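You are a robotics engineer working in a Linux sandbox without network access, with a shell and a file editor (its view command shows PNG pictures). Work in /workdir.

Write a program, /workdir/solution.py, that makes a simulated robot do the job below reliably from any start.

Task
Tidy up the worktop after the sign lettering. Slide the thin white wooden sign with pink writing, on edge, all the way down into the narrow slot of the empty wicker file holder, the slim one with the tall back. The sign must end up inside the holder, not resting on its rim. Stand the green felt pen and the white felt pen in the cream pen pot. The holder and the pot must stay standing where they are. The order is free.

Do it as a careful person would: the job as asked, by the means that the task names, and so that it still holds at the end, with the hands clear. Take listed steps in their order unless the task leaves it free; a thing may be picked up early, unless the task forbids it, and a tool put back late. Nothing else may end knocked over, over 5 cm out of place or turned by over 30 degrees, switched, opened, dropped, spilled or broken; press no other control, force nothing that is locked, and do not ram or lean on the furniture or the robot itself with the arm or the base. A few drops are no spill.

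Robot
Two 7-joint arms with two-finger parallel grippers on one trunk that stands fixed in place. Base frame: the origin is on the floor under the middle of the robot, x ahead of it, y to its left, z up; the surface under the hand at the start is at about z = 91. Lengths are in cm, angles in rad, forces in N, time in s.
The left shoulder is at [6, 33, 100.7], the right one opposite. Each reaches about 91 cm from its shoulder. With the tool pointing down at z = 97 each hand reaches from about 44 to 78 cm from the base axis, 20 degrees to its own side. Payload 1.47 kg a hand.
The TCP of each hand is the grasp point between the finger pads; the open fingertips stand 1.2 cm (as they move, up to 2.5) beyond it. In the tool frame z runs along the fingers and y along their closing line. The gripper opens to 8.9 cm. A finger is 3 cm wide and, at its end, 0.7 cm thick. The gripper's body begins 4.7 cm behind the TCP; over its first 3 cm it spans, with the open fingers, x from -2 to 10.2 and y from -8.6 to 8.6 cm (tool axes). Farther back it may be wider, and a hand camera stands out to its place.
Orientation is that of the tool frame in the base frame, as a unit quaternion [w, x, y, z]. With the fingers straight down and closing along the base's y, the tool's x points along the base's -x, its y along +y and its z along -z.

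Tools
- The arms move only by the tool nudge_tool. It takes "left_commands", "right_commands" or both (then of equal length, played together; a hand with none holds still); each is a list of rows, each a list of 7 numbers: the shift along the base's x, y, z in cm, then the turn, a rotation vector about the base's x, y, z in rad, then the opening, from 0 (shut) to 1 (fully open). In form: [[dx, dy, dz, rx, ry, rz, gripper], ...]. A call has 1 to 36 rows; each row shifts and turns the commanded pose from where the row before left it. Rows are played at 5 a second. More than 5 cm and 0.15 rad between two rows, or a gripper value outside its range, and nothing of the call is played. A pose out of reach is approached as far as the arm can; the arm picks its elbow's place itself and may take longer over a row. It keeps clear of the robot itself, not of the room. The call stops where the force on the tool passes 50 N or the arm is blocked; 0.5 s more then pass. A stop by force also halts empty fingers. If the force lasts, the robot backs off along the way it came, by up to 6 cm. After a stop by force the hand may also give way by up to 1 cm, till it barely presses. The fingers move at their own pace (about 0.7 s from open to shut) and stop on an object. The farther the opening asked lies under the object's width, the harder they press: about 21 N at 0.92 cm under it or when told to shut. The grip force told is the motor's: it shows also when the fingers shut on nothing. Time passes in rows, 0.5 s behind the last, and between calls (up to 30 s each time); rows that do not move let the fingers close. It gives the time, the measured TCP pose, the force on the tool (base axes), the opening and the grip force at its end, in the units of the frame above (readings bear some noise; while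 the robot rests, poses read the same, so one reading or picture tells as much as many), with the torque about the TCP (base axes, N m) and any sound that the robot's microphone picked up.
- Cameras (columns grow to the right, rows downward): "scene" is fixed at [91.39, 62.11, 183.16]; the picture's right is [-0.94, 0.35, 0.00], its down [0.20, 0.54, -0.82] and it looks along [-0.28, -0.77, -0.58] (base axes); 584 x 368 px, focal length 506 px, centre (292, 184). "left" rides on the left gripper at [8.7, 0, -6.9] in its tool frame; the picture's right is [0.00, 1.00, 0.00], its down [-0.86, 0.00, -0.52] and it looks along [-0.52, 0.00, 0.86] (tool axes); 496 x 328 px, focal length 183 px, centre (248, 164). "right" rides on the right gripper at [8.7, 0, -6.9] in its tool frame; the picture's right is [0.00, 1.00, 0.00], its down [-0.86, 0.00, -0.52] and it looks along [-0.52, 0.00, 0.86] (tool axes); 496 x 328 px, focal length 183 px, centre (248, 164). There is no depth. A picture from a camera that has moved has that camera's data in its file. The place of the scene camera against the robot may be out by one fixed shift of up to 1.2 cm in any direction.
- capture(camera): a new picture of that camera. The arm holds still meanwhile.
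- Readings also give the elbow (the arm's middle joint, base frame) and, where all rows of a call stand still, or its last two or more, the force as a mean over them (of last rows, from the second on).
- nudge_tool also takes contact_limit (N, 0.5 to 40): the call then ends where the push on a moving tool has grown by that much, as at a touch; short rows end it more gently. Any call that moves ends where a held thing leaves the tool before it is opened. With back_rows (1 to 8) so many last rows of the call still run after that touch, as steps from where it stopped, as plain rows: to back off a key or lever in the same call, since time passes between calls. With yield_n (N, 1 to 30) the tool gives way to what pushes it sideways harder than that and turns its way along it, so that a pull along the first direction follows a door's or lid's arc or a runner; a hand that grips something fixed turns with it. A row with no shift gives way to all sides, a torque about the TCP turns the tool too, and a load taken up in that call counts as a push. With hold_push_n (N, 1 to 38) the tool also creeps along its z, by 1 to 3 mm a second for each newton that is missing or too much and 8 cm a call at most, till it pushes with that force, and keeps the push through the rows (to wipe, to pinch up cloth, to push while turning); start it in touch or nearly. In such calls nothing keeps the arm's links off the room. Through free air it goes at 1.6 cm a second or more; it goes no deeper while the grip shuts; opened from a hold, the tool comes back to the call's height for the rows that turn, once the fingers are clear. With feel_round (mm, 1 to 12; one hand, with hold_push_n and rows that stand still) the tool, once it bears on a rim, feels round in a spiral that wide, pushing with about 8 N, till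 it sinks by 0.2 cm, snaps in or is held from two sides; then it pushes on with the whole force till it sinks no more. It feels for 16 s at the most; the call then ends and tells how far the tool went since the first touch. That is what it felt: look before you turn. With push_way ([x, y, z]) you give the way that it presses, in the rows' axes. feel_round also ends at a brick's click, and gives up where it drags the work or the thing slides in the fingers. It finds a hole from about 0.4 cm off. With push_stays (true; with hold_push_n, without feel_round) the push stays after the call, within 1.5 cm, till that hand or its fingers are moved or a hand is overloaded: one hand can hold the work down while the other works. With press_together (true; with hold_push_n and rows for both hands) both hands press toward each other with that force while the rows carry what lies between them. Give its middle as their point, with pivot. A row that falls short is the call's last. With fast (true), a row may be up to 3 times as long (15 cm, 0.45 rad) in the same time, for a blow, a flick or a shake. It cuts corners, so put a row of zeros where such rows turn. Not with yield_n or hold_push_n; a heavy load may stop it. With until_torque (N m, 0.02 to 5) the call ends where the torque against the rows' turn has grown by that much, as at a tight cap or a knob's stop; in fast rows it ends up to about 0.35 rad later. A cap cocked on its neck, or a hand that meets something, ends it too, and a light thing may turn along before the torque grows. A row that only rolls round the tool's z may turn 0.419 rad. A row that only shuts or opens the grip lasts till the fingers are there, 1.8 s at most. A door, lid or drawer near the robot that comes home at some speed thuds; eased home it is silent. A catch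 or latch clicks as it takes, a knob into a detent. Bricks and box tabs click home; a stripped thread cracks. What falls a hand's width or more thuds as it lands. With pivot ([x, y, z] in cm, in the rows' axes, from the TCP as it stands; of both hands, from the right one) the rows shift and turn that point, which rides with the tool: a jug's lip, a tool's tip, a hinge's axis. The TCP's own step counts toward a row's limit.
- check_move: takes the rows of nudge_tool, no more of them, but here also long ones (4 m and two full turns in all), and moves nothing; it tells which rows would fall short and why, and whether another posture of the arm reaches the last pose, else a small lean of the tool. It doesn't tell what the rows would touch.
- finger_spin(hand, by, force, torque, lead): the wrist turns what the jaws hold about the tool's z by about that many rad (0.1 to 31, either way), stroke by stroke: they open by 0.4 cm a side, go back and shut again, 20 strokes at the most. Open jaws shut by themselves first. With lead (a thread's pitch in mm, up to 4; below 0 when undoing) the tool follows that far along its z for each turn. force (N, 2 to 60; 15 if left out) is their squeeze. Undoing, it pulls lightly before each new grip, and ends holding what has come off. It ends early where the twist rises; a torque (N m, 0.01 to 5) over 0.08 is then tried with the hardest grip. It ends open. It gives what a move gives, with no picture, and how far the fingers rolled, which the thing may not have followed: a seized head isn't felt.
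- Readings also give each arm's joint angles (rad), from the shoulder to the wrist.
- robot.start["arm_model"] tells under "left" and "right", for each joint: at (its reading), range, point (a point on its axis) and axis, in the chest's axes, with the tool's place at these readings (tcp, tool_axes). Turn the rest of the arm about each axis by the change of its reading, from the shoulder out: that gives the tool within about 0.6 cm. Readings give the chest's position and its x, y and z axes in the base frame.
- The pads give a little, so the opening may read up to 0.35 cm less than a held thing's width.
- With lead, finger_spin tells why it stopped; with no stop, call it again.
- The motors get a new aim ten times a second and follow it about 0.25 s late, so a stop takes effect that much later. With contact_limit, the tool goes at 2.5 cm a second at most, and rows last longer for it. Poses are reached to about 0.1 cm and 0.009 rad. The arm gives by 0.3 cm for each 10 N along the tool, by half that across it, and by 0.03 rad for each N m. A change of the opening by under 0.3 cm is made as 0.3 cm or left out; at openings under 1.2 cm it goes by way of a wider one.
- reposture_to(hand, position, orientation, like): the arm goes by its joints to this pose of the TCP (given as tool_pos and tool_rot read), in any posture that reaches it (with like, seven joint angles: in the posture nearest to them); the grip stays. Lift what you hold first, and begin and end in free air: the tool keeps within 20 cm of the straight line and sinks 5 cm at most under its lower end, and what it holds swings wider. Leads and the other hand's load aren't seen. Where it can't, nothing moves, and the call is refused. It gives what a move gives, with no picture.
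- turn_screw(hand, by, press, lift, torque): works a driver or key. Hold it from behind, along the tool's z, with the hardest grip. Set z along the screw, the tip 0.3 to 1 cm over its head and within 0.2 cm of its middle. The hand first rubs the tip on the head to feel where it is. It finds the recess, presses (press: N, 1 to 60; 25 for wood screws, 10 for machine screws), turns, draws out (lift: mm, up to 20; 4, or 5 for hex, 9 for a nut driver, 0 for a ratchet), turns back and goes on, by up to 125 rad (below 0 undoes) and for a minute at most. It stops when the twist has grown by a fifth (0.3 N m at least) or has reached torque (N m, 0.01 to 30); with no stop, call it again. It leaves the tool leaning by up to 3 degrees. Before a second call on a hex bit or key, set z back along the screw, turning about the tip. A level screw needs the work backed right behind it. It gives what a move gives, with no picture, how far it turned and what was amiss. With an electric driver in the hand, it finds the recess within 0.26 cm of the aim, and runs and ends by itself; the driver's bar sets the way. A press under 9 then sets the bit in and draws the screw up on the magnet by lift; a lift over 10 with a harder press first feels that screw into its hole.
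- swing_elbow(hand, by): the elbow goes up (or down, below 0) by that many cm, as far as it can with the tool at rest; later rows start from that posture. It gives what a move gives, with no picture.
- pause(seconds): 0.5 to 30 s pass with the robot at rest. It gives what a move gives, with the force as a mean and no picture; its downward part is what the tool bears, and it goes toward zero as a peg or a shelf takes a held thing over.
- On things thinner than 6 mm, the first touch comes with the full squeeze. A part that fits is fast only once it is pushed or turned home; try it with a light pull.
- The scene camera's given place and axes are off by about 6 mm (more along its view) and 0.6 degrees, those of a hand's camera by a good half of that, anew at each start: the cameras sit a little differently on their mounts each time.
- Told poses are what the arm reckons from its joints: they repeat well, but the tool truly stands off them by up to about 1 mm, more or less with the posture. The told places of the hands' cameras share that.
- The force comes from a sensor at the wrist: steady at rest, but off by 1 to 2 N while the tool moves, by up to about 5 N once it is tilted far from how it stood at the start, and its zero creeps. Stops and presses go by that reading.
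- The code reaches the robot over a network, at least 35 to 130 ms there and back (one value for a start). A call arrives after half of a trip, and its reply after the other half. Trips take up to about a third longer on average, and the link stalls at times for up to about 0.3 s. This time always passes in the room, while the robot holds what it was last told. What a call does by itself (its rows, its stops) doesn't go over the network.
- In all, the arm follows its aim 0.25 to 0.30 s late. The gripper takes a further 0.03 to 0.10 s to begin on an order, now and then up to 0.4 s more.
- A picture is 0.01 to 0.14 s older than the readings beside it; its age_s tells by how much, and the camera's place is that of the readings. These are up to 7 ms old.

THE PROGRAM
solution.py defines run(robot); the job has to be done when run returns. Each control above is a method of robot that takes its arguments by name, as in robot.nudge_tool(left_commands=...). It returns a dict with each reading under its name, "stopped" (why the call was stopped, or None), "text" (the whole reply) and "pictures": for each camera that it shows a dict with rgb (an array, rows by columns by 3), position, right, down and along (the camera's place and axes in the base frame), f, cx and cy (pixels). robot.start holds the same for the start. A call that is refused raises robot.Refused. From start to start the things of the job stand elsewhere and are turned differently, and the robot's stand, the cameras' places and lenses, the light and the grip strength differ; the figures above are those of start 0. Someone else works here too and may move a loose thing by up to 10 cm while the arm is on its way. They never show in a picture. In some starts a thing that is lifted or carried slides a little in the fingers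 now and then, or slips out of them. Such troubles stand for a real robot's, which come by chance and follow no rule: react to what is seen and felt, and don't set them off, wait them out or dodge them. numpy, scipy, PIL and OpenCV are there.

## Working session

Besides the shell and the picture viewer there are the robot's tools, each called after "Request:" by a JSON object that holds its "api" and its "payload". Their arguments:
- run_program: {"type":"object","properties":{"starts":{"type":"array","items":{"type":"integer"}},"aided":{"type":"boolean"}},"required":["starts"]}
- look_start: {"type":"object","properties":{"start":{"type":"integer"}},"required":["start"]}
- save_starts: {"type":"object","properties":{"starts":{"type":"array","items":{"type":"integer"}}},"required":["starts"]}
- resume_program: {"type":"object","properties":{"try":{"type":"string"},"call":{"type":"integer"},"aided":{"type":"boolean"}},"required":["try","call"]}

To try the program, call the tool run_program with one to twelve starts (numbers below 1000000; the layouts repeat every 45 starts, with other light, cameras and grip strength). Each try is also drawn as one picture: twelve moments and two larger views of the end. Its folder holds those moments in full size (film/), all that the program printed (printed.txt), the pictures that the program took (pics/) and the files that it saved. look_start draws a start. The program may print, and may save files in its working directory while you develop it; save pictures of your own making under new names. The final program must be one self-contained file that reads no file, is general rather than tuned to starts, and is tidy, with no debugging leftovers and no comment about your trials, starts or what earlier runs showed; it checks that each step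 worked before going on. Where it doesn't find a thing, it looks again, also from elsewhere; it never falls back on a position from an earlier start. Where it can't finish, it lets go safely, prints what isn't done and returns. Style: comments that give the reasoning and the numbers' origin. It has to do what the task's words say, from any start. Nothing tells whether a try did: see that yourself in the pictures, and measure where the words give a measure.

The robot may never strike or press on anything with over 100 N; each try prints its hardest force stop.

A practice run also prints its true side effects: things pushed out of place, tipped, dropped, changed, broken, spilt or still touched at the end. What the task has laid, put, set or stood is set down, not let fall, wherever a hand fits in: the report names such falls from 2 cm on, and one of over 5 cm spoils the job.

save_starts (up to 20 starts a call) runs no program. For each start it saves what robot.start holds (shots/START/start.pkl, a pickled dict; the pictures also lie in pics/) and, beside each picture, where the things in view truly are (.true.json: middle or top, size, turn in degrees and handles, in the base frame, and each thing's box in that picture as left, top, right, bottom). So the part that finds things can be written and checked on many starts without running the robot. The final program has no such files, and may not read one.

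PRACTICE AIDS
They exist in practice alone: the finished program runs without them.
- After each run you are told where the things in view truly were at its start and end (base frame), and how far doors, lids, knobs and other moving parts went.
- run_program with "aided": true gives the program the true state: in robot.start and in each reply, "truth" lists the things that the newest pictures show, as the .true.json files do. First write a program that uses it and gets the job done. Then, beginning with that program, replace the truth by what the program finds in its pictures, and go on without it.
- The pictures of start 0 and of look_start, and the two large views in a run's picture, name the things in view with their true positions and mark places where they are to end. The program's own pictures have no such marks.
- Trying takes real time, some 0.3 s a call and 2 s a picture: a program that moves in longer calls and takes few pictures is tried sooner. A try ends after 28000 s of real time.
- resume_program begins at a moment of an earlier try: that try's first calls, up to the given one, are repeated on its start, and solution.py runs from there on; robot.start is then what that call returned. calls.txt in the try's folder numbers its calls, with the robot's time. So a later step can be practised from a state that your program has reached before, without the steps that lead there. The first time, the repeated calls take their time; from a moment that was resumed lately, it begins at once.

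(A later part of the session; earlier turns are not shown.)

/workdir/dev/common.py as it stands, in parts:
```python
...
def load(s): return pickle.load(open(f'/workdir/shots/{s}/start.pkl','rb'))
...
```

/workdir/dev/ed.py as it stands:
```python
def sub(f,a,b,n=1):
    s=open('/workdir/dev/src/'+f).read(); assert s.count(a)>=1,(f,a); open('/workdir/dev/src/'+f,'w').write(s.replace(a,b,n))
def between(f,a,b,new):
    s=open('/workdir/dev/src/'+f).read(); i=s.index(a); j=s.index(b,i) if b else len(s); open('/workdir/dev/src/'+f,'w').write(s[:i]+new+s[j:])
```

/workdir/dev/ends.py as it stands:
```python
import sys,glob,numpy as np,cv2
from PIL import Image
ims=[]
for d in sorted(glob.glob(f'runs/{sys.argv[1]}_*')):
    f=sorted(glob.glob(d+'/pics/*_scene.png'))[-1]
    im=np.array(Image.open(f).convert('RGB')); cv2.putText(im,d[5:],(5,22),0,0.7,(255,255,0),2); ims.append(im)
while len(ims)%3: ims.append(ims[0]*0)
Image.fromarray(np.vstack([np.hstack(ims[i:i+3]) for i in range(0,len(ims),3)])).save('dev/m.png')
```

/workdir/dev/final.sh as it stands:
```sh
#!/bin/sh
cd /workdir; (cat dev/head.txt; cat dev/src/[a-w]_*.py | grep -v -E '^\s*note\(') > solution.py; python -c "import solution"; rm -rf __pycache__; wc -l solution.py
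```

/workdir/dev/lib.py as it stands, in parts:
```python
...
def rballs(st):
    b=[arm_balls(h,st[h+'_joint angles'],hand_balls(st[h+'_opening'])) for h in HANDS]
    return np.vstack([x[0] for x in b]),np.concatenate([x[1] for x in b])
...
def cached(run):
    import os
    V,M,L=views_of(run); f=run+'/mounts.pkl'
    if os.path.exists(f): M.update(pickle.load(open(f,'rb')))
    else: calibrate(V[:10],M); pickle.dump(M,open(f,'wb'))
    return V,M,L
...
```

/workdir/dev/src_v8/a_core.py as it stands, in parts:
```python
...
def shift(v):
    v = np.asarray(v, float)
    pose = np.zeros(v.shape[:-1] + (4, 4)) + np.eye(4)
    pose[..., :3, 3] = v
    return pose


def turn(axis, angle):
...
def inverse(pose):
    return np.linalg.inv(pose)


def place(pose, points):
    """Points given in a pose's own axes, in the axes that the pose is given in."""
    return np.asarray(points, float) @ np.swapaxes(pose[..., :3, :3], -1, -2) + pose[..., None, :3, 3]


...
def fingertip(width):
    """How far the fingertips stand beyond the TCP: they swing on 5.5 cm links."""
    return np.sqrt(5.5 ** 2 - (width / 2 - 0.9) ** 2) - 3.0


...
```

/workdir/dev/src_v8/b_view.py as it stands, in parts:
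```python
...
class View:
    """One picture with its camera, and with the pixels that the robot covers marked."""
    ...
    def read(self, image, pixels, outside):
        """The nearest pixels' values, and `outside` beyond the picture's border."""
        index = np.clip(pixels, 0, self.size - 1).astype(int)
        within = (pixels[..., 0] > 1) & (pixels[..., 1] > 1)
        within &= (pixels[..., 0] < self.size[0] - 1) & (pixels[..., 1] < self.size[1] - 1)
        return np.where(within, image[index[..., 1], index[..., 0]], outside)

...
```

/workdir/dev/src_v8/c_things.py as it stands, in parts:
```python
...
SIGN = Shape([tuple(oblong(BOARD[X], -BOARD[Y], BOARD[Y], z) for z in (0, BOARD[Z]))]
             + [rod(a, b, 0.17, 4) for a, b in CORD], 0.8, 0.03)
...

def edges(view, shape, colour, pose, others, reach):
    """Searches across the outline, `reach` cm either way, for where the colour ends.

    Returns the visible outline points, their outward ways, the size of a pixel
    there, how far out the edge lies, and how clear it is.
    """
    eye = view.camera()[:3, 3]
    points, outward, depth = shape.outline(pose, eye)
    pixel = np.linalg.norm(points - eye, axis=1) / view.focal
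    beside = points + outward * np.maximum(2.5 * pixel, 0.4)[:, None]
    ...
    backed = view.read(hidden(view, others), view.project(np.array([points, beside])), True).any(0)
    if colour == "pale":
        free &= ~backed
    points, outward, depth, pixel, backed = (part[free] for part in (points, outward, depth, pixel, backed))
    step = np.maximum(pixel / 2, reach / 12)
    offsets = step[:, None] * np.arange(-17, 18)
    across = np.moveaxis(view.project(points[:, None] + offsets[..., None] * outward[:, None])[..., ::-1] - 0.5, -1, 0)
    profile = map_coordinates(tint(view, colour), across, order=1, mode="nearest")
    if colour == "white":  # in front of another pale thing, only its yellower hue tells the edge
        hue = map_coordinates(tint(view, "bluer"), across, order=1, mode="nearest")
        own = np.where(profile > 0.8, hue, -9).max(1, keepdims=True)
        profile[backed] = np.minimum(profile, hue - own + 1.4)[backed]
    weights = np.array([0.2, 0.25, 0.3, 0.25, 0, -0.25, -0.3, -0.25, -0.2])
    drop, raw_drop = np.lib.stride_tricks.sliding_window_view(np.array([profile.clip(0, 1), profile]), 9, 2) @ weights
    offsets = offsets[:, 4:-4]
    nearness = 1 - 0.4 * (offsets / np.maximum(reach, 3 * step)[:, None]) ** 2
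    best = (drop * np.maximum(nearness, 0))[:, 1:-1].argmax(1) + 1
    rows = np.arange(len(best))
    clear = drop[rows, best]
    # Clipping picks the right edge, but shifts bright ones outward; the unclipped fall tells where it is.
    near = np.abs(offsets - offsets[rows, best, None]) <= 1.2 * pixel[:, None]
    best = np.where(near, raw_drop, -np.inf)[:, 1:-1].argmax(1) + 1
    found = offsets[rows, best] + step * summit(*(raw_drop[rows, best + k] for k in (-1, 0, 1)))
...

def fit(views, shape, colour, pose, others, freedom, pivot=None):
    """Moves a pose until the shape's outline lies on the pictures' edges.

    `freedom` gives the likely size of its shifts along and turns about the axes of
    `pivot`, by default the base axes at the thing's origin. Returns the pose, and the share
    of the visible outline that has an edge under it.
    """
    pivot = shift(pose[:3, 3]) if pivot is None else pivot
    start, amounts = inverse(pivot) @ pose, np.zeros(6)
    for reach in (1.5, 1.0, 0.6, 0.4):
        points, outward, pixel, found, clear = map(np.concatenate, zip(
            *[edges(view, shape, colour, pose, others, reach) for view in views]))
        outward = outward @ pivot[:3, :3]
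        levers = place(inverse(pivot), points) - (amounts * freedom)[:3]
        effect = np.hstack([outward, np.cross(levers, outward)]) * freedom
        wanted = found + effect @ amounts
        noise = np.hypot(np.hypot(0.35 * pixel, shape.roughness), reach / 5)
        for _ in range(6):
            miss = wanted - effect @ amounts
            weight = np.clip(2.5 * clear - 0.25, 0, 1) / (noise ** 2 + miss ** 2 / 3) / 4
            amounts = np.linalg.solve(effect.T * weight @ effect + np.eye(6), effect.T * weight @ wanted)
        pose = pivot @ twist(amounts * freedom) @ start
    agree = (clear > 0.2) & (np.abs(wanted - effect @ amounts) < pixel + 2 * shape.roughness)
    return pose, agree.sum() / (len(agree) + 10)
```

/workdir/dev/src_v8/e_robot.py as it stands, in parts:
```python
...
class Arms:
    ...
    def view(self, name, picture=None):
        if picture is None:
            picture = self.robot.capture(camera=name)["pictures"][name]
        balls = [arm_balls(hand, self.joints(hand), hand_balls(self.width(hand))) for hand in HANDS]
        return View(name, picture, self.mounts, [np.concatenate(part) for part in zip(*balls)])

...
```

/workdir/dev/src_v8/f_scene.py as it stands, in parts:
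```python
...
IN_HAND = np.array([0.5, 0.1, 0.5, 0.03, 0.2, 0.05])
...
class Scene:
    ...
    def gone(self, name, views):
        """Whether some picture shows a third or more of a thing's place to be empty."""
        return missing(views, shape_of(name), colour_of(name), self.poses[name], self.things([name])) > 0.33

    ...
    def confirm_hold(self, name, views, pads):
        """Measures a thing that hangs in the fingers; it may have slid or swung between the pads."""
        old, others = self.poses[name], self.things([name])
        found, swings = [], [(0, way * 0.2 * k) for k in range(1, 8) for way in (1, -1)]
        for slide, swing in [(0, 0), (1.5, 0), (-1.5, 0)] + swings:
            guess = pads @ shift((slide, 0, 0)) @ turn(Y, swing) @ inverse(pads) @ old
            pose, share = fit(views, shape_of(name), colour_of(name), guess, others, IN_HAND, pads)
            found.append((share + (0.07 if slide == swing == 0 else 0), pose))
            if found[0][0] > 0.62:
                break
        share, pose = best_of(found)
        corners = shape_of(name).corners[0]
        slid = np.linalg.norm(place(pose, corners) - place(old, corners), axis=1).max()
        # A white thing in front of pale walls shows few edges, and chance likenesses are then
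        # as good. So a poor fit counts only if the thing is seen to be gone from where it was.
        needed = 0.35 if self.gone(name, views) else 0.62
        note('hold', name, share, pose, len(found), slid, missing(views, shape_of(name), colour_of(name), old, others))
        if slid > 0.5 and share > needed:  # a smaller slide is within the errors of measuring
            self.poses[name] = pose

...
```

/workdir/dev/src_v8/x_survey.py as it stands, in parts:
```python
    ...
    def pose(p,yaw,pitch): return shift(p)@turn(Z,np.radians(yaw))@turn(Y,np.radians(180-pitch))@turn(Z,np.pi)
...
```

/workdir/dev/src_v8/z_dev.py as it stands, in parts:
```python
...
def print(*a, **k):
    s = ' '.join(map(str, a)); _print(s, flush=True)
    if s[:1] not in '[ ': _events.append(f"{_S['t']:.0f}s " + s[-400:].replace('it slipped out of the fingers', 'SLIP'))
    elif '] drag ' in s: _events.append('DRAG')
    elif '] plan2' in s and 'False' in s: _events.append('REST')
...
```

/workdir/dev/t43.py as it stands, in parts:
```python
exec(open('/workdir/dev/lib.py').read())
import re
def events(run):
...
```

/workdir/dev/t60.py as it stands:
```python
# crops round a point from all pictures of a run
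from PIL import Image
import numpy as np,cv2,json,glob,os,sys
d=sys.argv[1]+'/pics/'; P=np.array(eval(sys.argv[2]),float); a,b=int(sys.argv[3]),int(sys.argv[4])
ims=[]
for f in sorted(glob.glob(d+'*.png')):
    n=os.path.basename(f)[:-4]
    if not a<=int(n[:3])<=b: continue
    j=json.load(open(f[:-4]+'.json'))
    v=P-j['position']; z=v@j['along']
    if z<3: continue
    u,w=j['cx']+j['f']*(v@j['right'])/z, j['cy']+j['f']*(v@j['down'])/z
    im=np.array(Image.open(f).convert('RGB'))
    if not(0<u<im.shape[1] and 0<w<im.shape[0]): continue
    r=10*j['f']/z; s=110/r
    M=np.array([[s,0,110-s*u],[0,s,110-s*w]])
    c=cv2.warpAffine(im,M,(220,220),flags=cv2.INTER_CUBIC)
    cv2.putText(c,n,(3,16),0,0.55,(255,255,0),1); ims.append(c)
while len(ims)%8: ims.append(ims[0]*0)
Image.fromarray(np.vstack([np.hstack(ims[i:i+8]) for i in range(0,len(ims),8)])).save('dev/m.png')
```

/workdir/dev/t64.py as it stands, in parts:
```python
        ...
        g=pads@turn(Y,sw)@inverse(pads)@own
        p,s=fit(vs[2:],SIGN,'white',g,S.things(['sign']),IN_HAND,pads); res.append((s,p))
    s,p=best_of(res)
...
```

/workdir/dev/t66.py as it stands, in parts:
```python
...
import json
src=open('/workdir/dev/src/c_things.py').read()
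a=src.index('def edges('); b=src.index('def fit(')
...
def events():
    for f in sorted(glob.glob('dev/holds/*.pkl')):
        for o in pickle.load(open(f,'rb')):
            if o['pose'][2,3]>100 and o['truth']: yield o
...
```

```bash
cd /workdir; python - <<'E'
exec(open('/workdir/dev/ed.py').read())
f='c_things.py'
sub(f,'''def edges(view, shape, colour, pose, others, reach):
    """Searches across''','''def fall(profiles):
    """By how much rows of values fall at each of their places, measured over four steps to either side."""
    return sliding_window_view(profiles, 9, -1) @ np.array([0.2, 0.25, 0.3, 0.25, 0, -0.25, -0.3, -0.25, -0.2])


def edges(view, shape, colour, pose, others, reach, aloft):
    """Searches across''')
sub(f,'''    if colour == "white":  # in front of another pale thing''','''    both_sides = sliding_window_view(profile > 0.8, 9, -1)[..., [0, 1, 2, 6, 7, 8]].all(-1)
    if colour == "white":  # in front of another pale thing''')
between(f,'''    weights = np.array([0.2, 0.25, 0.3''','''    offsets = offsets[:, 4:-4]''','''    drop, raw_drop = fall(profile.clip(0, 1)), fall(profile)
    if colour == "white" and aloft:  # in front of pale walls any change counts, fully from a quarter in each colour
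        levels = np.array([map_coordinates(layer, across, order=1, mode="nearest") for layer in cv2.split(view.rgb)])
        change = np.linalg.norm(fall(np.log(levels + 10)), axis=0) / 0.4
        drop, raw_drop = np.where(both_sides, [np.maximum(drop, change.clip(max=1)), change], [drop, raw_drop])
''')
sub(f,'def fit(views, shape, colour, pose, others, freedom, pivot=None):','def fit(views, shape, colour, pose, others, freedom, pivot, aloft=False):')
sub(f,'''    `pivot`, by default the base axes at the thing's origin. Returns the pose, and the share
    of the visible outline that has an edge under it.
    """
    pivot = shift(pose[:3, 3]) if pivot is None else pivot
''','''    `pivot`. A thing `aloft` may show against the room instead of the dark worktop.
    Returns the pose, and the share of the visible outline that has an edge under it.
    """
''')
sub(f,'others, reach) for view in views]','others, reach, aloft) for view in views]')
f='f_scene.py'
sub(f,'''others, IN_HAND, pads)
            found.append((share + (0.07 if slide == swing == 0 else 0), pose))
            if found[0][0] > 0.62:
                break
''','''others, IN_HAND, pads, aloft=True)
            found.append((share + (0.07 if slide == swing == 0 else 0), pose))
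''')
E
grep -n "fit(" dev/src/*.py | grep -v misfit; grep -n "sliding_window_view" dev/src/*.py; sed -n 1,25p dev/src/a_core.py; cat dev/head.txt
```

```text
dev/src/c_things.py:232:def fit(views, shape, colour, pose, others, freedom, pivot, aloft=False):
dev/src/f_scene.py:48:    return fit(views, shape_of(name), colour_of(name), pose, others, freedom, pivot)
dev/src/f_scene.py:235:            pose, share = fit(views, shape_of(name), colour_of(name), guess, others, IN_HAND, pads, aloft=True)
dev/src/c_things.py:183:    return sliding_window_view(profiles, 9, -1) @ np.array([0.2, 0.25, 0.3, 0.25, 0, -0.25, -0.3, -0.25, -0.2])
dev/src/c_things.py:208:    both_sides = sliding_window_view(profile > 0.8, 9, -1)[..., [0, 1, 2, 6, 7, 8]].all(-1)
import itertools
from collections import Counter, namedtuple
from copy import copy, deepcopy

import cv2
import numpy as np
from scipy.ndimage import distance_transform_edt, map_coordinates
from scipy.optimize import least_squares
from scipy.sparse.csgraph import dijkstra
from scipy.spatial import KDTree
from scipy.spatial.transform import Rotation

TOP = 91.0  # height of the worktop
HANDS = ("left", "right")
OTHER = {"left": "right", "right": "left"}
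X, Y, Z = 0, 1, 2


class Trouble(Exception):
    """A step did not work out; the message says what was seen or felt."""


class Stuck(Trouble):
    """There is nothing to try as things stand."""

"""Stands the green and the white felt pen in the pen pot, and slides the sign into the file holder.

1. Both hand cameras and the scene camera look over the worktop. Its speckles tell how the
   cameras really sit, and outline models fitted to all pictures tell where each thing is.
2. For each thing a hand, a grip and arm postures are chosen that serve both where it lies
   and in its vessel. The robot does not keep clear of the room, so the ways are planned here.
3. A pen is held by one end, and the sign by the neck of its stiff hanger, so the fingers stay
   above the rim while the thing is lowered until it touches the vessel's floor.
4. Each step is checked by finger width, touch depth or a new picture. After any trouble
   everything is found anew; a thing that has fallen is taken up again from where it lies.

Lengths are in cm, angles in rad unless degrees are named, and forces in N. Costs have no unit:
about 1 is a slight drawback, and 5 is a last resort.
"""
```

```bash
cd /workdir; python - <<'E'
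exec(open('/workdir/dev/ed.py').read())
sub('a_core.py','import numpy as np\n','import numpy as np\nfrom numpy.lib.stride_tricks import sliding_window_view\n')
E
cat > dev/t68.py <<'E'
# gathers the pictures of held pens, with the true pose
import sys
exec(open('/workdir/dev/t43.py').read().split("if __name__")[0])
for run in sys.argv[1:]:
    V,M,L=cached(run); out=[]; byid={id(v):i for i,v in enumerate(V)}
    for c,n,vs,pads,true,S in events(run) or ():
        idx=[i for i,e in enumerate(L) if c-2<=e['call']<=c]
        out.append(dict(run=run,call=c,name=n,pads=pads,pose=true,known={k:S.poses[k] for k in('pot','holder') if k in S.poses},M=M,views=[(L[i]['name'],L[i]['pic'],rballs(L[i]['st'])) for i in idx]))
    pickle.dump(out,open('dev/penholds/'+run[5:]+'.pkl','wb'))
E
mkdir -p dev/penholds; R=$(for r in runs/0{29,30,31}_*; do [ -f $r/log.pkl ] && echo $r; done)
time (echo $R | tr ' ' '\n' | OMP_NUM_THREADS=1 xargs -P2 -n4 python dev/t68.py 2>&1 | tail)
cat > dev/t69.py <<'E'
# hold measuring of a source folder on pens or signs
import sys,glob
folder,kind=sys.argv[1:3]
exec(open('/workdir/dev/lib.py').read().replace('/workdir/dev/src/','/workdir/dev/'+folder+'/'))
res=[]
for f in sorted(glob.glob('dev/penholds/*.pkl' if kind!='sign' else 'dev/holds/*.pkl')):
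    O=pickle.load(open(f,'rb'))
    for k,o in enumerate(O):
        name=o.get('name','sign')
        if kind!=name.split()[0]: continue
        vs=[View(n,p,o['M'],b) for n,p,b in o['views']]
        if name=='sign':
            if not o['truth'] or np.linalg.norm(place(o['pose'],[(0,1.675,7.66)])[0]-o['truth'][0]['centre'])>0.8: continue
            pads=o['tool']@shift((0,0,fingertip(o['width'])-1))
        else: pads=o['pads']
        row=[]
        for sw in (0,.28,-.5):
            S=Scene(); S.poses=dict(o['known']); S.poses[name]=pads@turn(Y,sw)@inverse(pads)@o['pose']; got=[]
            def note(*a): got.append(a)
            S.confirm_hold(name,vs,pads)
            if name=='sign': c=SIGN.corners[0]; e=np.linalg.norm(place(S.poses[name],c)-place(o['pose'],c),axis=1).max()
            else:
                e=place(S.poses[name],[(0,0,-7.1)])[0]-place(o['pose'],[(0,0,-7.1)])[0]; al=e@o['pose'][:3,2]; e=max(np.linalg.norm(e-al*o['pose'][:3,2]),abs(al)/1.5)
            row+=[got[-1][2],e]
        res.append(row); 
        if max(row[1::2])>1 and len(sys.argv)>3: print(o['run'][5:],o['call'],np.array(row))
res=np.array(res); print(folder,kind,len(res),'off>1cm:',(res[:,1::2]>1).sum(0),'median',np.median(res[:,1::2],0),'shares',np.percentile(res[:,2::2],[0,10,50]))
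E
export OMP_NUM_THREADS=1; for k in sign white green; do python dev/t69.py src_v8 $k & python dev/t69.py src $k v; wait; done
```

```text
<string>:20: RuntimeWarning: invalid value encountered in arccos
src_v8 sign 96 off>1cm: [ 0 10 12] median [0.   0.06 0.06] shares [0.35 0.59 0.75]
029_start20 211 [0.6  0.   0.58 4.28 0.56 7.59]
031_start45 394 [0.66 0.   0.59 4.35 0.61 0.29]
032_start56 458 [0.82 0.   0.75 1.74 0.75 0.07]
src sign 96 off>1cm: [0 3 1] median [0.   0.09 0.09] shares [0.56 0.68 0.82]
src_v8 white 59 off>1cm: [ 0  8 21] median [0.   0.21 0.28] shares [0.34 0.5  0.75]
029_start13 134 [0.87 0.   0.84 0.22 0.84 4.97]
029_start18 160 [0.82 0.   0.78 2.53 0.77 2.49]
029_start28 100 [0.8  0.   0.75 2.02 0.76 1.08]
029_start42 253 [0.77 0.   0.69 5.92 0.7  0.34]
030_start33 134 [0.86 0.63 0.85 1.63 0.87 0.62]
030_start41 128 [0.81 0.   0.8  2.53 0.73 0.33]
031_start45 189 [0.68 0.   0.68 0.8  0.67 1.47]
031_start46 127 [0.87 0.   0.83 1.38 0.79 4.67]
031_start49 150 [0.87 0.   0.87 1.02 0.8  0.25]
031_start49 214 [0.85 0.   0.81 1.57 0.79 0.86]
031_start50 101 [0.64 0.   0.55 3.42 0.52 6.03]
031_start52 309 [0.59 0.   0.64 1.19 0.62 6.19]
031_start52 364 [0.89 0.   0.85 2.04 0.83 0.57]
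src white 59 off>1cm: [ 0 11  7] median [0.   0.26 0.23] shares [0.52 0.7  0.83]
src_v8 green 66 off>1cm: [ 1  7 10] median [0.   0.19 0.2 ] shares [0.48 0.61 0.82]
029_start28 249 [0.64 0.   0.61 0.07 0.57 6.23]
029_start28 348 [0.59 0.   0.61 7.97 0.6  8.  ]
030_start36 241 [0.59 0.   0.57 3.52 0.5  6.23]
030_start36 294 [0.63 0.   0.57 3.5  0.56 6.2 ]
031_start50 330 [0.52 0.   0.5  3.56 0.48 6.27]
031_start52 635 [0.65 0.   0.67 0.18 0.62 1.29]
031_start52 699 [0.84 1.22 0.85 1.2  0.83 1.24]
031_start55 61 [0.67 0.   0.61 3.49 0.61 6.15]
src green 66 off>1cm: [1 6 8] median [0.   0.19 0.19] shares [0.48 0.61 0.82]
real	1m58.664s
user	3m9.567s
sys	0m9.024s
```

```bash
cd /workdir; python - <<'E'
exec(open('/workdir/dev/ed.py').read())
between('f_scene.py','''        # A white thing in front of pale walls shows few edges''','''        note('hold',''','''        # A poor fit may be a chance likeness, so it counts only if the thing is seen to be gone from where it was.
        needed = 0.35 if self.gone(name, views) else 0.55
''')
E
export OMP_NUM_THREADS=1; (python dev/t69.py src sign v;  sed -i 's/IN_HAND,pads); res/IN_HAND,pads,True); res/' dev/t64.py; python dev/t64.py | grep own) & (python dev/t69.py src white; python dev/t69.py src green); wait
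```

```text
src white 59 off>1cm: [ 0 11  7] median [0.   0.26 0.23] shares [0.52 0.7  0.83]
src green 66 off>1cm: [2 4 5] median [0.   0.19 0.19] shares [0.48 0.61 0.82]
032_start56 458 [0.82 0.   0.75 1.74 0.75 0.07]
src sign 96 off>1cm: [0 1 0] median [0.   0.09 0.09] shares [0.56 0.68 0.82]
577_scene own 0.81 foot [20.3   0.7   0.08] x [ 0.53  0.85 -0.  ] z [ 0.79 -0.49  0.38] ends [25.03  8.35  0.06 15.56 -6.95  0.1 ]
596_scene own 0.83 foot [-3.62  0.25 15.59] x [-0.4  -0.92  0.  ] z [ 0.27 -0.11  0.96] ends [-7.22 -8.   15.61 -0.03  8.5  15.56]
619_scene own 0.77 foot [-5.14  0.64 16.43] x [-0.39 -0.92  0.01] z [ 0.39 -0.15  0.91] ends [-8.69 -7.63 16.54 -1.58  8.91 16.33]
646_scene own 0.77 foot [-5.77  0.81 16.91] x [-0.4  -0.92  0.02] z [ 0.43 -0.17  0.88] ends [-9.33 -7.46 17.08 -2.21  9.07 16.74]
```

View /workdir/dev/m.png

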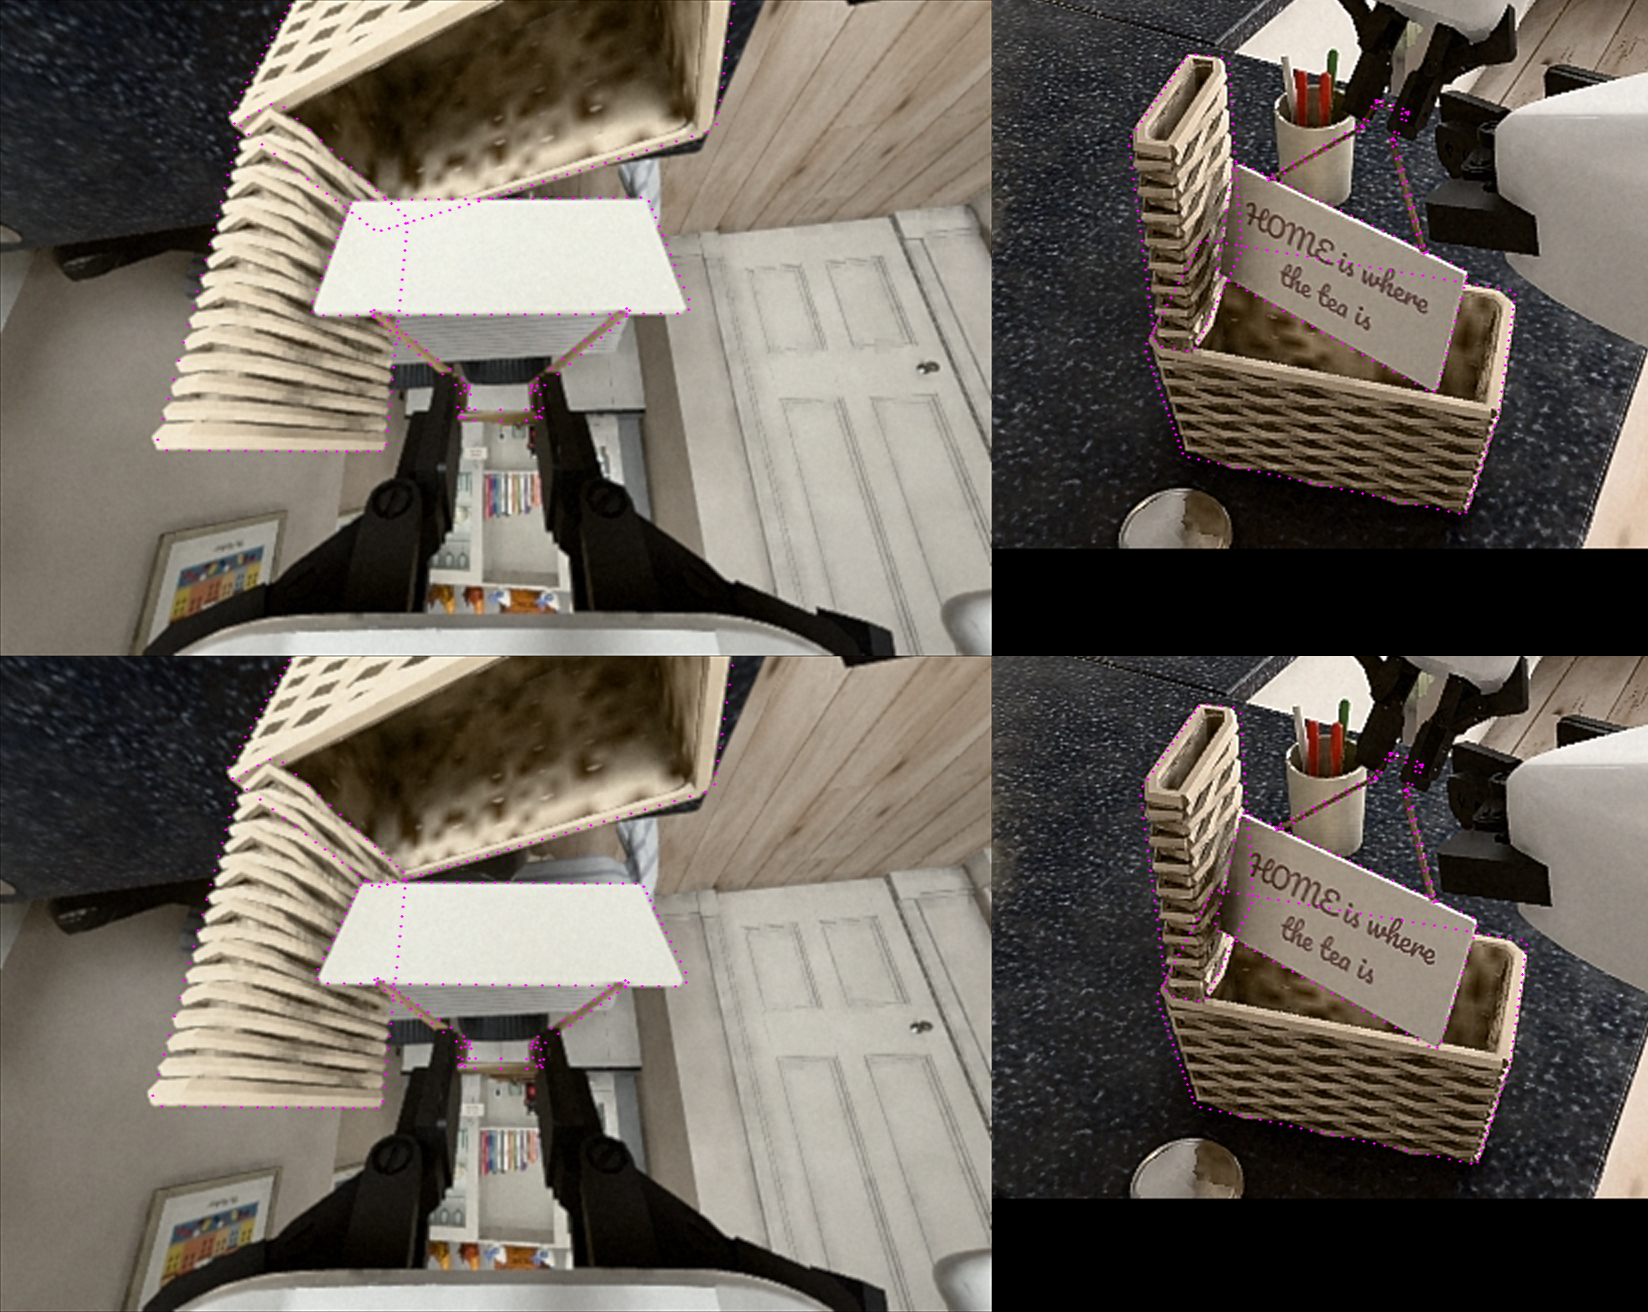

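```bash
cd /workdir; sed -i 's/needed = 0.35 if self.gone(name, views) else 0.55/needed = 0.35 if self.gone(name, views) else 0.62/' dev/src/f_scene.py; ls runs/045_start3026/pics | grep png | tail -62 | tr '\n' ' '; python dev/t60.py runs/045_start3026 "(88.3,15.2,101)" 275 400
```

```text
231_left.png 232_right.png 238_scene.png 239_left.png 240_right.png 251_left.png 255_left.png 259_left.png 265_right.png 270_right.png 274_right.png 275_scene.png 283_scene.png 284_left.png 285_right.png 288_scene.png 289_left.png 290_right.png 293_scene.png 294_left.png 295_right.png 307_scene.png 308_left.png 309_right.png 313_scene.png 314_left.png 315_right.png 324_left.png 328_left.png 333_left.png 339_right.png 343_right.png 347_right.png 348_scene.png 353_right.png 358_right.png 362_right.png 367_left.png 372_left.png 375_left.png 376_scene.png 384_right.png 389_right.png 393_right.png 400_left.png 404_left.png 408_left.png 409_scene.png 414_right.png 419_right.png 422_right.png 428_left.png 433_left.png 436_left.png 437_scene.png 445_right.png 449_right.png 454_right.png 461_left.png 465_left.png 469_left.png 470_scene.png 
```

View /workdir/dev/m.png

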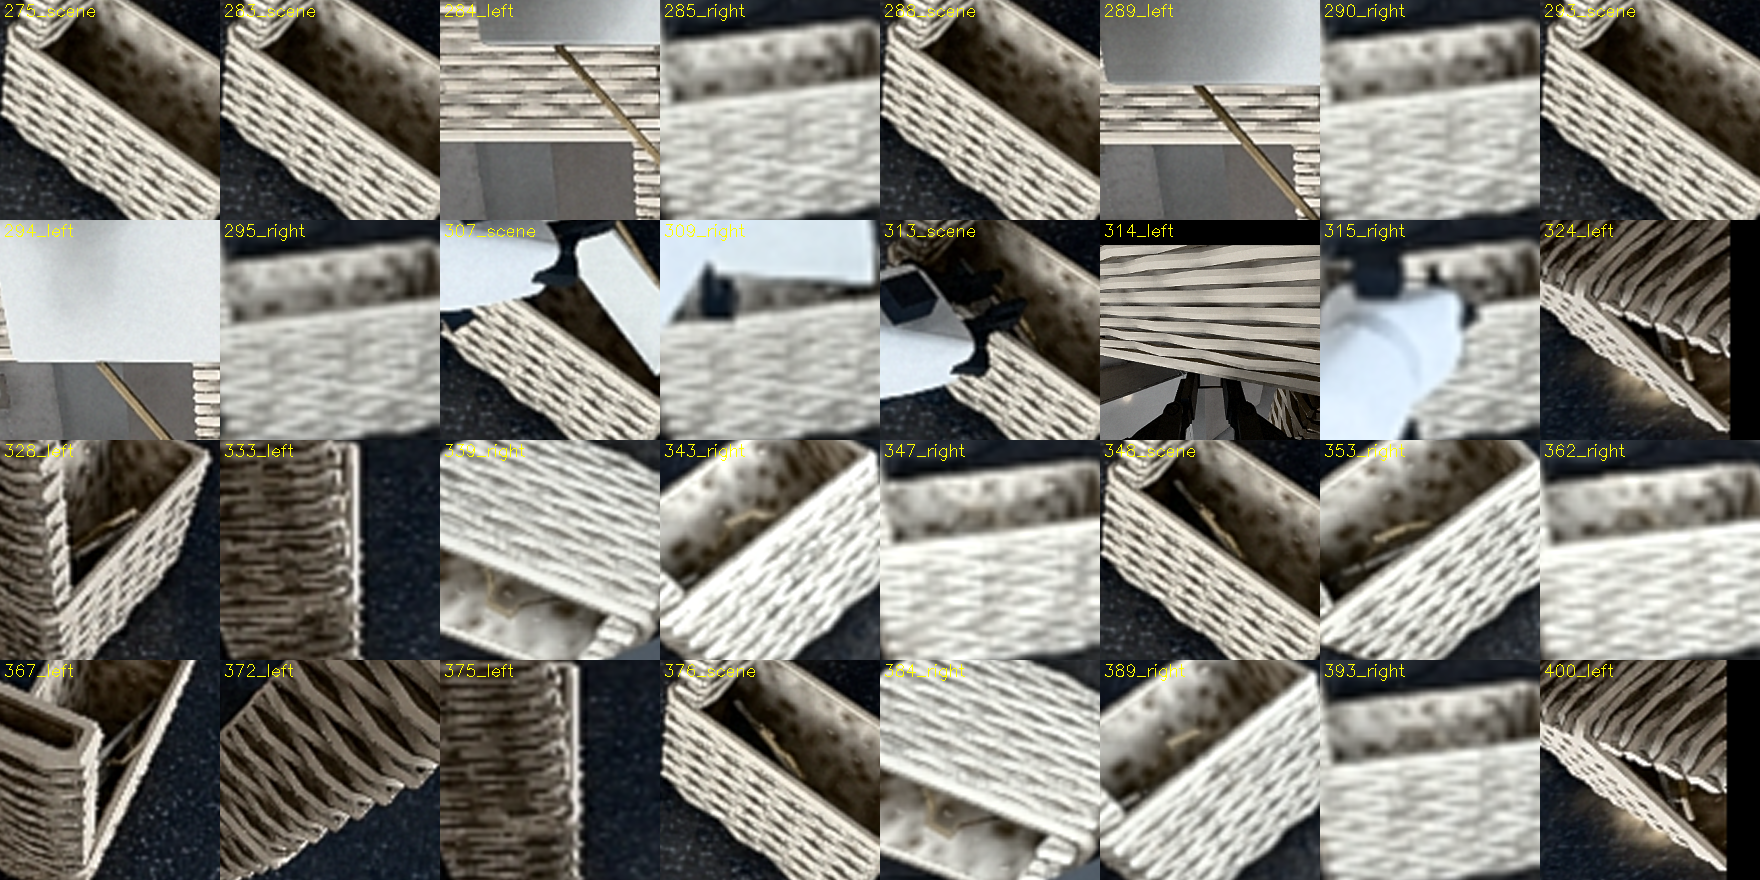

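```bash
cd /workdir; cp solution.py dev/solution_v8.py; sh dev/final.sh; diff dev/solution_v8.py solution.py; awk 'length>120' solution.py | wc -l; python -c "import solution" && echo imports; cp -r dev/src dev/src_v9; md5sum solution.py
```

```text
1730 solution.py
20a21
> from numpy.lib.stride_tricks import sliding_window_view
579c580,585
< def edges(view, shape, colour, pose, others, reach):
---
> def fall(profiles):
>     """By how much rows of values fall at each of their places, measured over four steps to either side."""
>     return sliding_window_view(profiles, 9, -1) @ np.array([0.2, 0.25, 0.3, 0.25, 0, -0.25, -0.3, -0.25, -0.2])
> 
> 
> def edges(view, shape, colour, pose, others, reach, aloft):
600a607
>     both_sides = sliding_window_view(profile > 0.8, 9, -1)[..., [0, 1, 2, 6, 7, 8]].all(-1)
605,606c612,616
<     weights = np.array([0.2, 0.25, 0.3, 0.25, 0, -0.25, -0.3, -0.25, -0.2])
<     drop, raw_drop = np.lib.stride_tricks.sliding_window_view(np.array([profile.clip(0, 1), profile]), 9, 2) @ weights
---
>     drop, raw_drop = fall(profile.clip(0, 1)), fall(profile)
>     if colour == "white" and aloft:  # in front of pale walls any change counts, fully from a quarter in each colour
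>         levels = np.array([map_coordinates(layer, across, order=1, mode="nearest") for layer in cv2.split(view.rgb)])
>         change = np.linalg.norm(fall(np.log(levels + 10)), axis=0) / 0.4
>         drop, raw_drop = np.where(both_sides, [np.maximum(drop, change.clip(max=1)), change], [drop, raw_drop])
621c631
< def fit(views, shape, colour, pose, others, freedom, pivot=None):
---
> def fit(views, shape, colour, pose, others, freedom, pivot, aloft=False):
625,626c635,636
<     `pivot`, by default the base axes at the thing's origin. Returns the pose, and the share
<     of the visible outline that has an edge under it.
---
>     `pivot`. A thing `aloft` may show against the room instead of the dark worktop.
>     Returns the pose, and the share of the visible outline that has an edge under it.
628d637
<     pivot = shift(pose[:3, 3]) if pivot is None else pivot
632c641
<             *[edges(view, shape, colour, pose, others, reach) for view in views]))
---
>             *[edges(view, shape, colour, pose, others, reach, aloft) for view in views]))
1275c1284
<             pose, share = fit(views, shape_of(name), colour_of(name), guess, others, IN_HAND, pads)
---
>             pose, share = fit(views, shape_of(name), colour_of(name), guess, others, IN_HAND, pads, aloft=True)
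1277,1278d1285
<             if found[0][0] > 0.62:
<                 break
1282,1283c1289
<         # A white thing in front of pale walls shows few edges, and chance likenesses are then
<         # as good. So a poor fit counts only if the thing is seen to be gone from where it was.
---
>         # A poor fit may be a chance likeness, so it counts only if the thing is seen to be gone from where it was.
0
imports
52d7d3a44666b3a874534db3f4fa2a29  solution.py
```

Request:
{"api": "run_program", "payload": {"starts": [3036,3038,3040,3044,3046,3048,3050,3052,3054,3055,3056,3059]}}

```text
start 3036: the program ran to its end; ended at 334 s after 258 calls; force stops 0; side effects: none; picture: runs/046_start3036/film.png
truly, at the start (base frame, cm): felt pen middle [45.5, -21.0, 91.5], turned 0.0 degrees; band pot top [54.0, -18.5, 91.4], turned -103.0 degrees; felt pen middle [42.0, -17.1, 91.5], turned 0.0 degrees; wooden plaque middle [54.1, 21.3, 98.7], turned -84.0 degrees; felt pen middle [52.4, -18.1, 98.5], turned -13.0 degrees; felt pen middle [53.6, -20.1, 98.5], turned -13.0 degrees; pen pot middle [54.0, -18.5, 96.0], turned -103.0 degrees
truly, at the end (base frame, cm): felt pen middle [54.7, -15.9, 98.5], turned 56.0 degrees; band pot top [54.1, -18.5, 91.4], turned -103.0 degrees; felt pen middle [56.6, -19.1, 98.4], turned 18.0 degrees; wooden plaque middle [78.9, 4.3, 98.8], turned -25.0 degrees
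truly, parts that move: peninsula cupboard door turns from 0 (shut) to 88 (open) degrees: 0 at the start, 0 to 0 on the way, 0 at the end

start 3038: the program ran to its end; ended at 444 s after 317 calls; force stops 0; side effects: none; picture: runs/046_start3038/film.png
truly, at the start (base frame, cm): felt pen middle [60.5, -21.0, 91.5], turned 0.0 degrees; band pot top [69.5, -1.6, 91.4], turned -2.0 degrees; felt pen middle [57.0, -17.1, 91.5], turned 0.0 degrees; wooden plaque middle [47.1, 25.5, 98.7], turned 172.0 degrees; leaflet basket top [86.4, 7.3, 91.6], turned 146.0 degrees; felt pen middle [69.4, -3.2, 98.5], turned 88.0 degrees; felt pen middle [71.1, -1.7, 98.5], turned 88.0 degrees; pen pot middle [69.5, -1.6, 96.0], turned -2.0 degrees
truly, at the end (base frame, cm): felt pen middle [69.3, 0.9, 98.5], turned 120.0 degrees; felt pen middle [66.9, -1.7, 98.4], turned 138.0 degrees; wooden plaque middle [84.3, 10.0, 98.9], turned 44.0 degrees
truly, parts that move: peninsula cupboard door turns from 0 (shut) to 88 (open) degrees: 0 at the start, 0 to 0 on the way, 0 at the end
The sign: it slipped out of the fingers.

start 3040: the program ran to its end; ended at 425 s after 312 calls; force stops 0; side effects: none; picture: runs/046_start3040/film.png
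truly, at the start (base frame, cm): felt pen middle [35.0, -50.6, 91.5], turned -45.0 degrees; band pot top [63.2, -59.4, 91.4], turned -144.0 degrees; felt pen middle [35.3, -45.3, 91.5], turned -45.0 degrees; wooden plaque middle [57.2, -15.0, 98.7], turned -88.0 degrees; felt pen middle [62.2, -58.2, 98.5], turned -54.0 degrees; felt pen middle [61.9, -60.4, 98.5], turned -54.0 degrees; pen pot middle [63.2, -59.4, 96.0], turned -144.0 degrees
truly, at the end (base frame, cm): felt pen middle [65.3, -57.9, 98.4], turned -157.0 degrees; band pot top [63.2, -59.4, 91.4], turned -144.0 degrees; felt pen middle [64.4, -61.7, 98.4], turned -54.0 degrees; wooden plaque middle [74.3, -38.0, 99.3], turned -63.0 degrees
The green pen: this grip does not serve to bring it there.

start 3044: the program ran to its end; ended at 512 s after 382 calls; force stops 0; side effects: none; picture: runs/046_start3044/film.png
truly, at the start (base frame, cm): felt pen middle [60.5, -16.0, 91.5], turned 0.0 degrees; band pot top [72.1, -15.2, 91.4], turned 180.0 degrees; felt pen middle [57.0, -12.1, 91.5], turned 0.0 degrees; wooden plaque middle [75.5, 32.7, 98.7], turned -126.0 degrees; leaflet basket middle [51.1, 16.7, 105.8], turned 58.0 degrees; felt pen middle [70.5, -15.2, 98.5], turned -90.0 degrees; felt pen middle [72.1, -13.6, 98.5], turned -90.0 degrees; pen pot middle [72.1, -15.2, 96.0], turned 180.0 degrees
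truly, at the end (base frame, cm): felt pen middle [74.5, -16.0, 98.5], turned 146.0 degrees; band pot top [72.1, -15.2, 91.4], turned 180.0 degrees; felt pen middle [71.3, -17.7, 98.4], turned 117.0 degrees; wooden plaque middle [51.9, 18.0, 99.3], turned -18.0 degrees; leaflet basket middle [51.1, 16.7, 105.8], turned 58.0 degrees
truly, parts that move: peninsula cupboard door turns from 0 (shut) to 88 (open) degrees: 0 at the start, 0 to 0 on the way, 0 at the end
The white pen: it was not found.

start 3046: the program ran to its end; ended at 499 s after 412 calls; force stops 0; side effects: none; picture: runs/046_start3046/film.png
truly, at the start (base frame, cm): felt pen middle [65.5, -16.0, 91.5], turned 0.0 degrees; band pot top [82.0, -14.4, 91.4], turned 179.0 degrees; felt pen middle [62.0, -12.1, 91.5], turned 0.0 degrees; wooden plaque middle [62.1, 33.6, 98.7], turned -51.0 degrees; leaflet basket top [60.8, 11.7, 91.6], turned 32.0 degrees; leaflet basket middle [60.8, 11.7, 105.8], turned 32.0 degrees
truly, at the end (base frame, cm): felt pen middle [82.1, -16.9, 98.5], turned 96.0 degrees; band pot top [82.0, -14.4, 91.4], turned 179.0 degrees; felt pen middle [80.1, -12.9, 98.5], turned -35.0 degrees; wooden plaque middle [64.2, 12.1, 98.9], turned -73.0 degrees; leaflet basket top [60.8, 11.7, 91.6], turned 32.0 degrees
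truly, parts that move: peninsula cupboard door turns from 0 (shut) to 88 (open) degrees: 0 at the start, 0 to 0 on the way, 0 at the end
The white pen: the white pen does not show where it was.
The sign: the sign does not show where it was.
The white pen: it did not come to rest at the right depth.
In setting the white pen aside: it slipped out of the fingers.

start 3048: the program ran to its end; ended at 406 s after 309 calls; force stops 0; side effects: none; picture: runs/046_start3048/film.png
truly, at the start (base frame, cm): felt pen middle [45.5, -21.0, 91.5], turned 0.0 degrees; band pot top [82.8, -9.3, 91.4], turned -174.0 degrees; felt pen middle [42.0, -17.1, 91.5], turned 0.0 degrees; wooden plaque middle [59.3, 29.2, 98.7], turned -172.0 degrees; leaflet basket top [33.5, 9.4, 91.6], turned -57.0 degrees; leaflet basket middle [33.5, 9.4, 105.8], turned -57.0 degrees
truly, at the end (base frame, cm): felt pen middle [82.7, -12.1, 98.5], turned 33.0 degrees; band pot top [82.8, -9.4, 91.4], turned -173.0 degrees; felt pen middle [85.2, -10.0, 98.4], turned -30.0 degrees; wooden plaque middle [33.5, 7.5, 99.3], turned -161.0 degrees
truly, parts that move: peninsula cupboard door turns from 0 (shut) to 88 (open) degrees: 0 at the start, 0 to 0 on the way, 0 at the end
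The green pen: the green pen does not show where it was.

start 3050: the program ran to its end; ended at 354 s after 272 calls; force stops 0; side effects: none; picture: runs/046_start3050/film.png
truly, at the start (base frame, cm): felt pen middle [55.5, -21.0, 91.5], turned 0.0 degrees; band pot top [85.7, -9.9, 91.4], turned 73.0 degrees; felt pen middle [52.0, -17.1, 91.5], turned 0.0 degrees; wooden plaque middle [71.4, 17.6, 98.7], turned -108.0 degrees; leaflet basket top [49.0, 6.7, 91.6], turned -138.0 degrees; leaflet basket middle [49.0, 6.7, 105.8], turned -138.0 degrees
truly, at the end (base frame, cm): felt pen middle [85.6, -12.4, 98.4], turned 89.0 degrees; band pot top [85.7, -9.9, 91.4], turned 73.0 degrees; felt pen middle [83.0, -9.9, 98.4], turned 150.0 degrees; wooden plaque middle [48.7, 10.1, 99.3], turned -61.0 degrees; leaflet basket top [47.7, 8.7, 91.6], turned -137.0 degrees
truly, parts that move: peninsula cupboard door turns from 0 (shut) to 88 (open) degrees: 0 at the start, 0 to 0 on the way, 0 at the end
The green pen: it has slid in the fingers.

start 3052: the program ran to its end; ended at 372 s after 293 calls; force stops 0; side effects: none; picture: runs/046_start3052/film.png
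truly, at the start (base frame, cm): felt pen middle [60.5, -21.0, 91.5], turned 0.0 degrees; band pot top [85.2, -10.3, 91.4], turned 30.0 degrees; felt pen middle [57.0, -17.1, 91.5], turned 0.0 degrees; wooden plaque middle [44.7, 22.8, 98.7], turned -121.0 degrees; leaflet basket middle [66.6, 12.6, 105.8], turned -76.0 degrees
truly, at the end (base frame, cm): felt pen middle [83.9, -8.0, 98.4], turned 33.0 degrees; band pot top [85.2, -10.3, 91.4], turned 30.0 degrees; felt pen middle [82.9, -11.6, 98.5], turned 120.0 degrees; wooden plaque middle [65.2, 14.1, 99.3], turned 28.0 degrees
truly, parts that move: peninsula cupboard door turns from 0 (shut) to 88 (open) degrees: 0 at the start, 0 to 0 on the way, 0 at the end
The green pen: the green pen does not show where it was.

start 3054: the program ran to its end; ended at 386 s after 303 calls; force stops 0; side effects: none; picture: runs/046_start3054/film.png
truly, at the start (base frame, cm): felt pen middle [60.5, -21.0, 91.5], turned 0.0 degrees; band pot top [77.8, -8.8, 91.4], turned -174.0 degrees; felt pen middle [57.0, -17.1, 91.5], turned 0.0 degrees; wooden plaque middle [55.7, 23.1, 98.7], turned 15.0 degrees; leaflet basket middle [59.3, 1.8, 105.8], turned 112.0 degrees
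truly, at the end (base frame, cm): felt pen middle [79.4, -10.5, 98.4], turned 116.0 degrees; felt pen middle [77.2, -11.1, 98.5], turned -90.0 degrees; wooden plaque middle [59.7, 3.8, 99.3], turned 7.0 degrees
truly, parts that move: peninsula cupboard door turns from 0 (shut) to 88 (open) degrees: 0 at the start, 0 to 0 on the way, 0 at the end
The white pen: the white pen does not show where it was.

start 3055: the program ran to its end; ended at 408 s after 318 calls; force stops 0; side effects: none; picture: runs/046_start3055/film.png
truly, at the start (base frame, cm): felt pen middle [60.5, -21.0, 91.5], turned 0.0 degrees; band pot top [85.9, -21.0, 91.4], turned 7.0 degrees; felt pen middle [57.0, -17.1, 91.5], turned 0.0 degrees; wooden plaque middle [69.5, 26.2, 98.7], turned -162.0 degrees
truly, at the end (base frame, cm): felt pen middle [85.9, -18.5, 98.5], turned 109.0 degrees; band pot top [85.9, -21.0, 91.4], turned 7.0 degrees; felt pen middle [83.3, -21.3, 98.4], turned -78.0 degrees; wooden plaque middle [84.7, 3.8, 99.3], turned 29.0 degrees
truly, parts that move: peninsula cupboard door turns from 0 (shut) to 88 (open) degrees: 0 at the start, 0 to 0 on the way, 0 at the end

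start 3056: the program ran to its end; ended at 459 s after 344 calls; force stops 0; side effects: none; picture: runs/046_start3056/film.png
truly, at the start (base frame, cm): felt pen middle [55.5, -16.0, 91.5], turned 0.0 degrees; felt pen middle [52.0, -12.1, 91.5], turned 0.0 degrees; wooden plaque middle [60.3, 25.5, 98.7], turned -63.0 degrees; felt pen middle [52.5, 3.4, 98.5], turned -176.0 degrees; felt pen middle [54.2, 1.9, 98.5], turned -176.0 degrees; pen pot middle [52.6, 1.8, 96.0], turned 94.0 degrees; leaflet basket middle [71.8, 4.1, 105.8], turned 120.0 degrees
truly, at the end (base frame, cm): felt pen middle [51.8, 4.3, 98.5], turned -13.0 degrees; band pot top [52.5, 1.8, 91.4], turned 95.0 degrees; felt pen middle [51.7, 0.4, 98.0], turned -179.0 degrees; wooden plaque middle [72.9, 2.5, 99.3], turned -164.0 degrees
truly, parts that move: peninsula cupboard door turns from 0 (shut) to 88 (open) degrees: 0 at the start, 0 to 0 on the way, 0 at the end
The green pen: the green pen does not show where it was.
The green pen: it has slid in the fingers.

start 3059: the program ran to its end; ended at 303 s after 243 calls; force stops 0; side effects: none; picture: runs/046_start3059/film.png
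truly, at the start (base frame, cm): felt pen middle [60.5, -21.0, 91.5], turned 0.0 degrees; band pot top [77.5, -4.9, 91.4], turned -120.0 degrees; felt pen middle [57.0, -17.1, 91.5], turned 0.0 degrees; wooden plaque middle [52.7, 16.5, 98.7], turned -4.0 degrees; leaflet basket top [82.2, 17.1, 91.6], turned -171.0 degrees
truly, at the end (base frame, cm): felt pen middle [78.8, -2.6, 98.4], turned 71.0 degrees; band pot top [77.5, -4.9, 91.4], turned -120.0 degrees; felt pen middle [79.8, -6.0, 98.4], turned -28.0 degrees; wooden plaque middle [83.0, 17.2, 98.5], turned 101.0 degrees; leaflet basket top [82.2, 17.1, 91.6], turned -171.0 degrees
truly, parts that move: peninsula cupboard door turns from 0 (shut) to 88 (open) degrees: 0 at the start, 0 to 0 on the way, 0 at the end
```

```bash
cd /workdir; python dev/ends.py 046; cp dev/m.png dev/ends046.png
```

```text
(no output)
```

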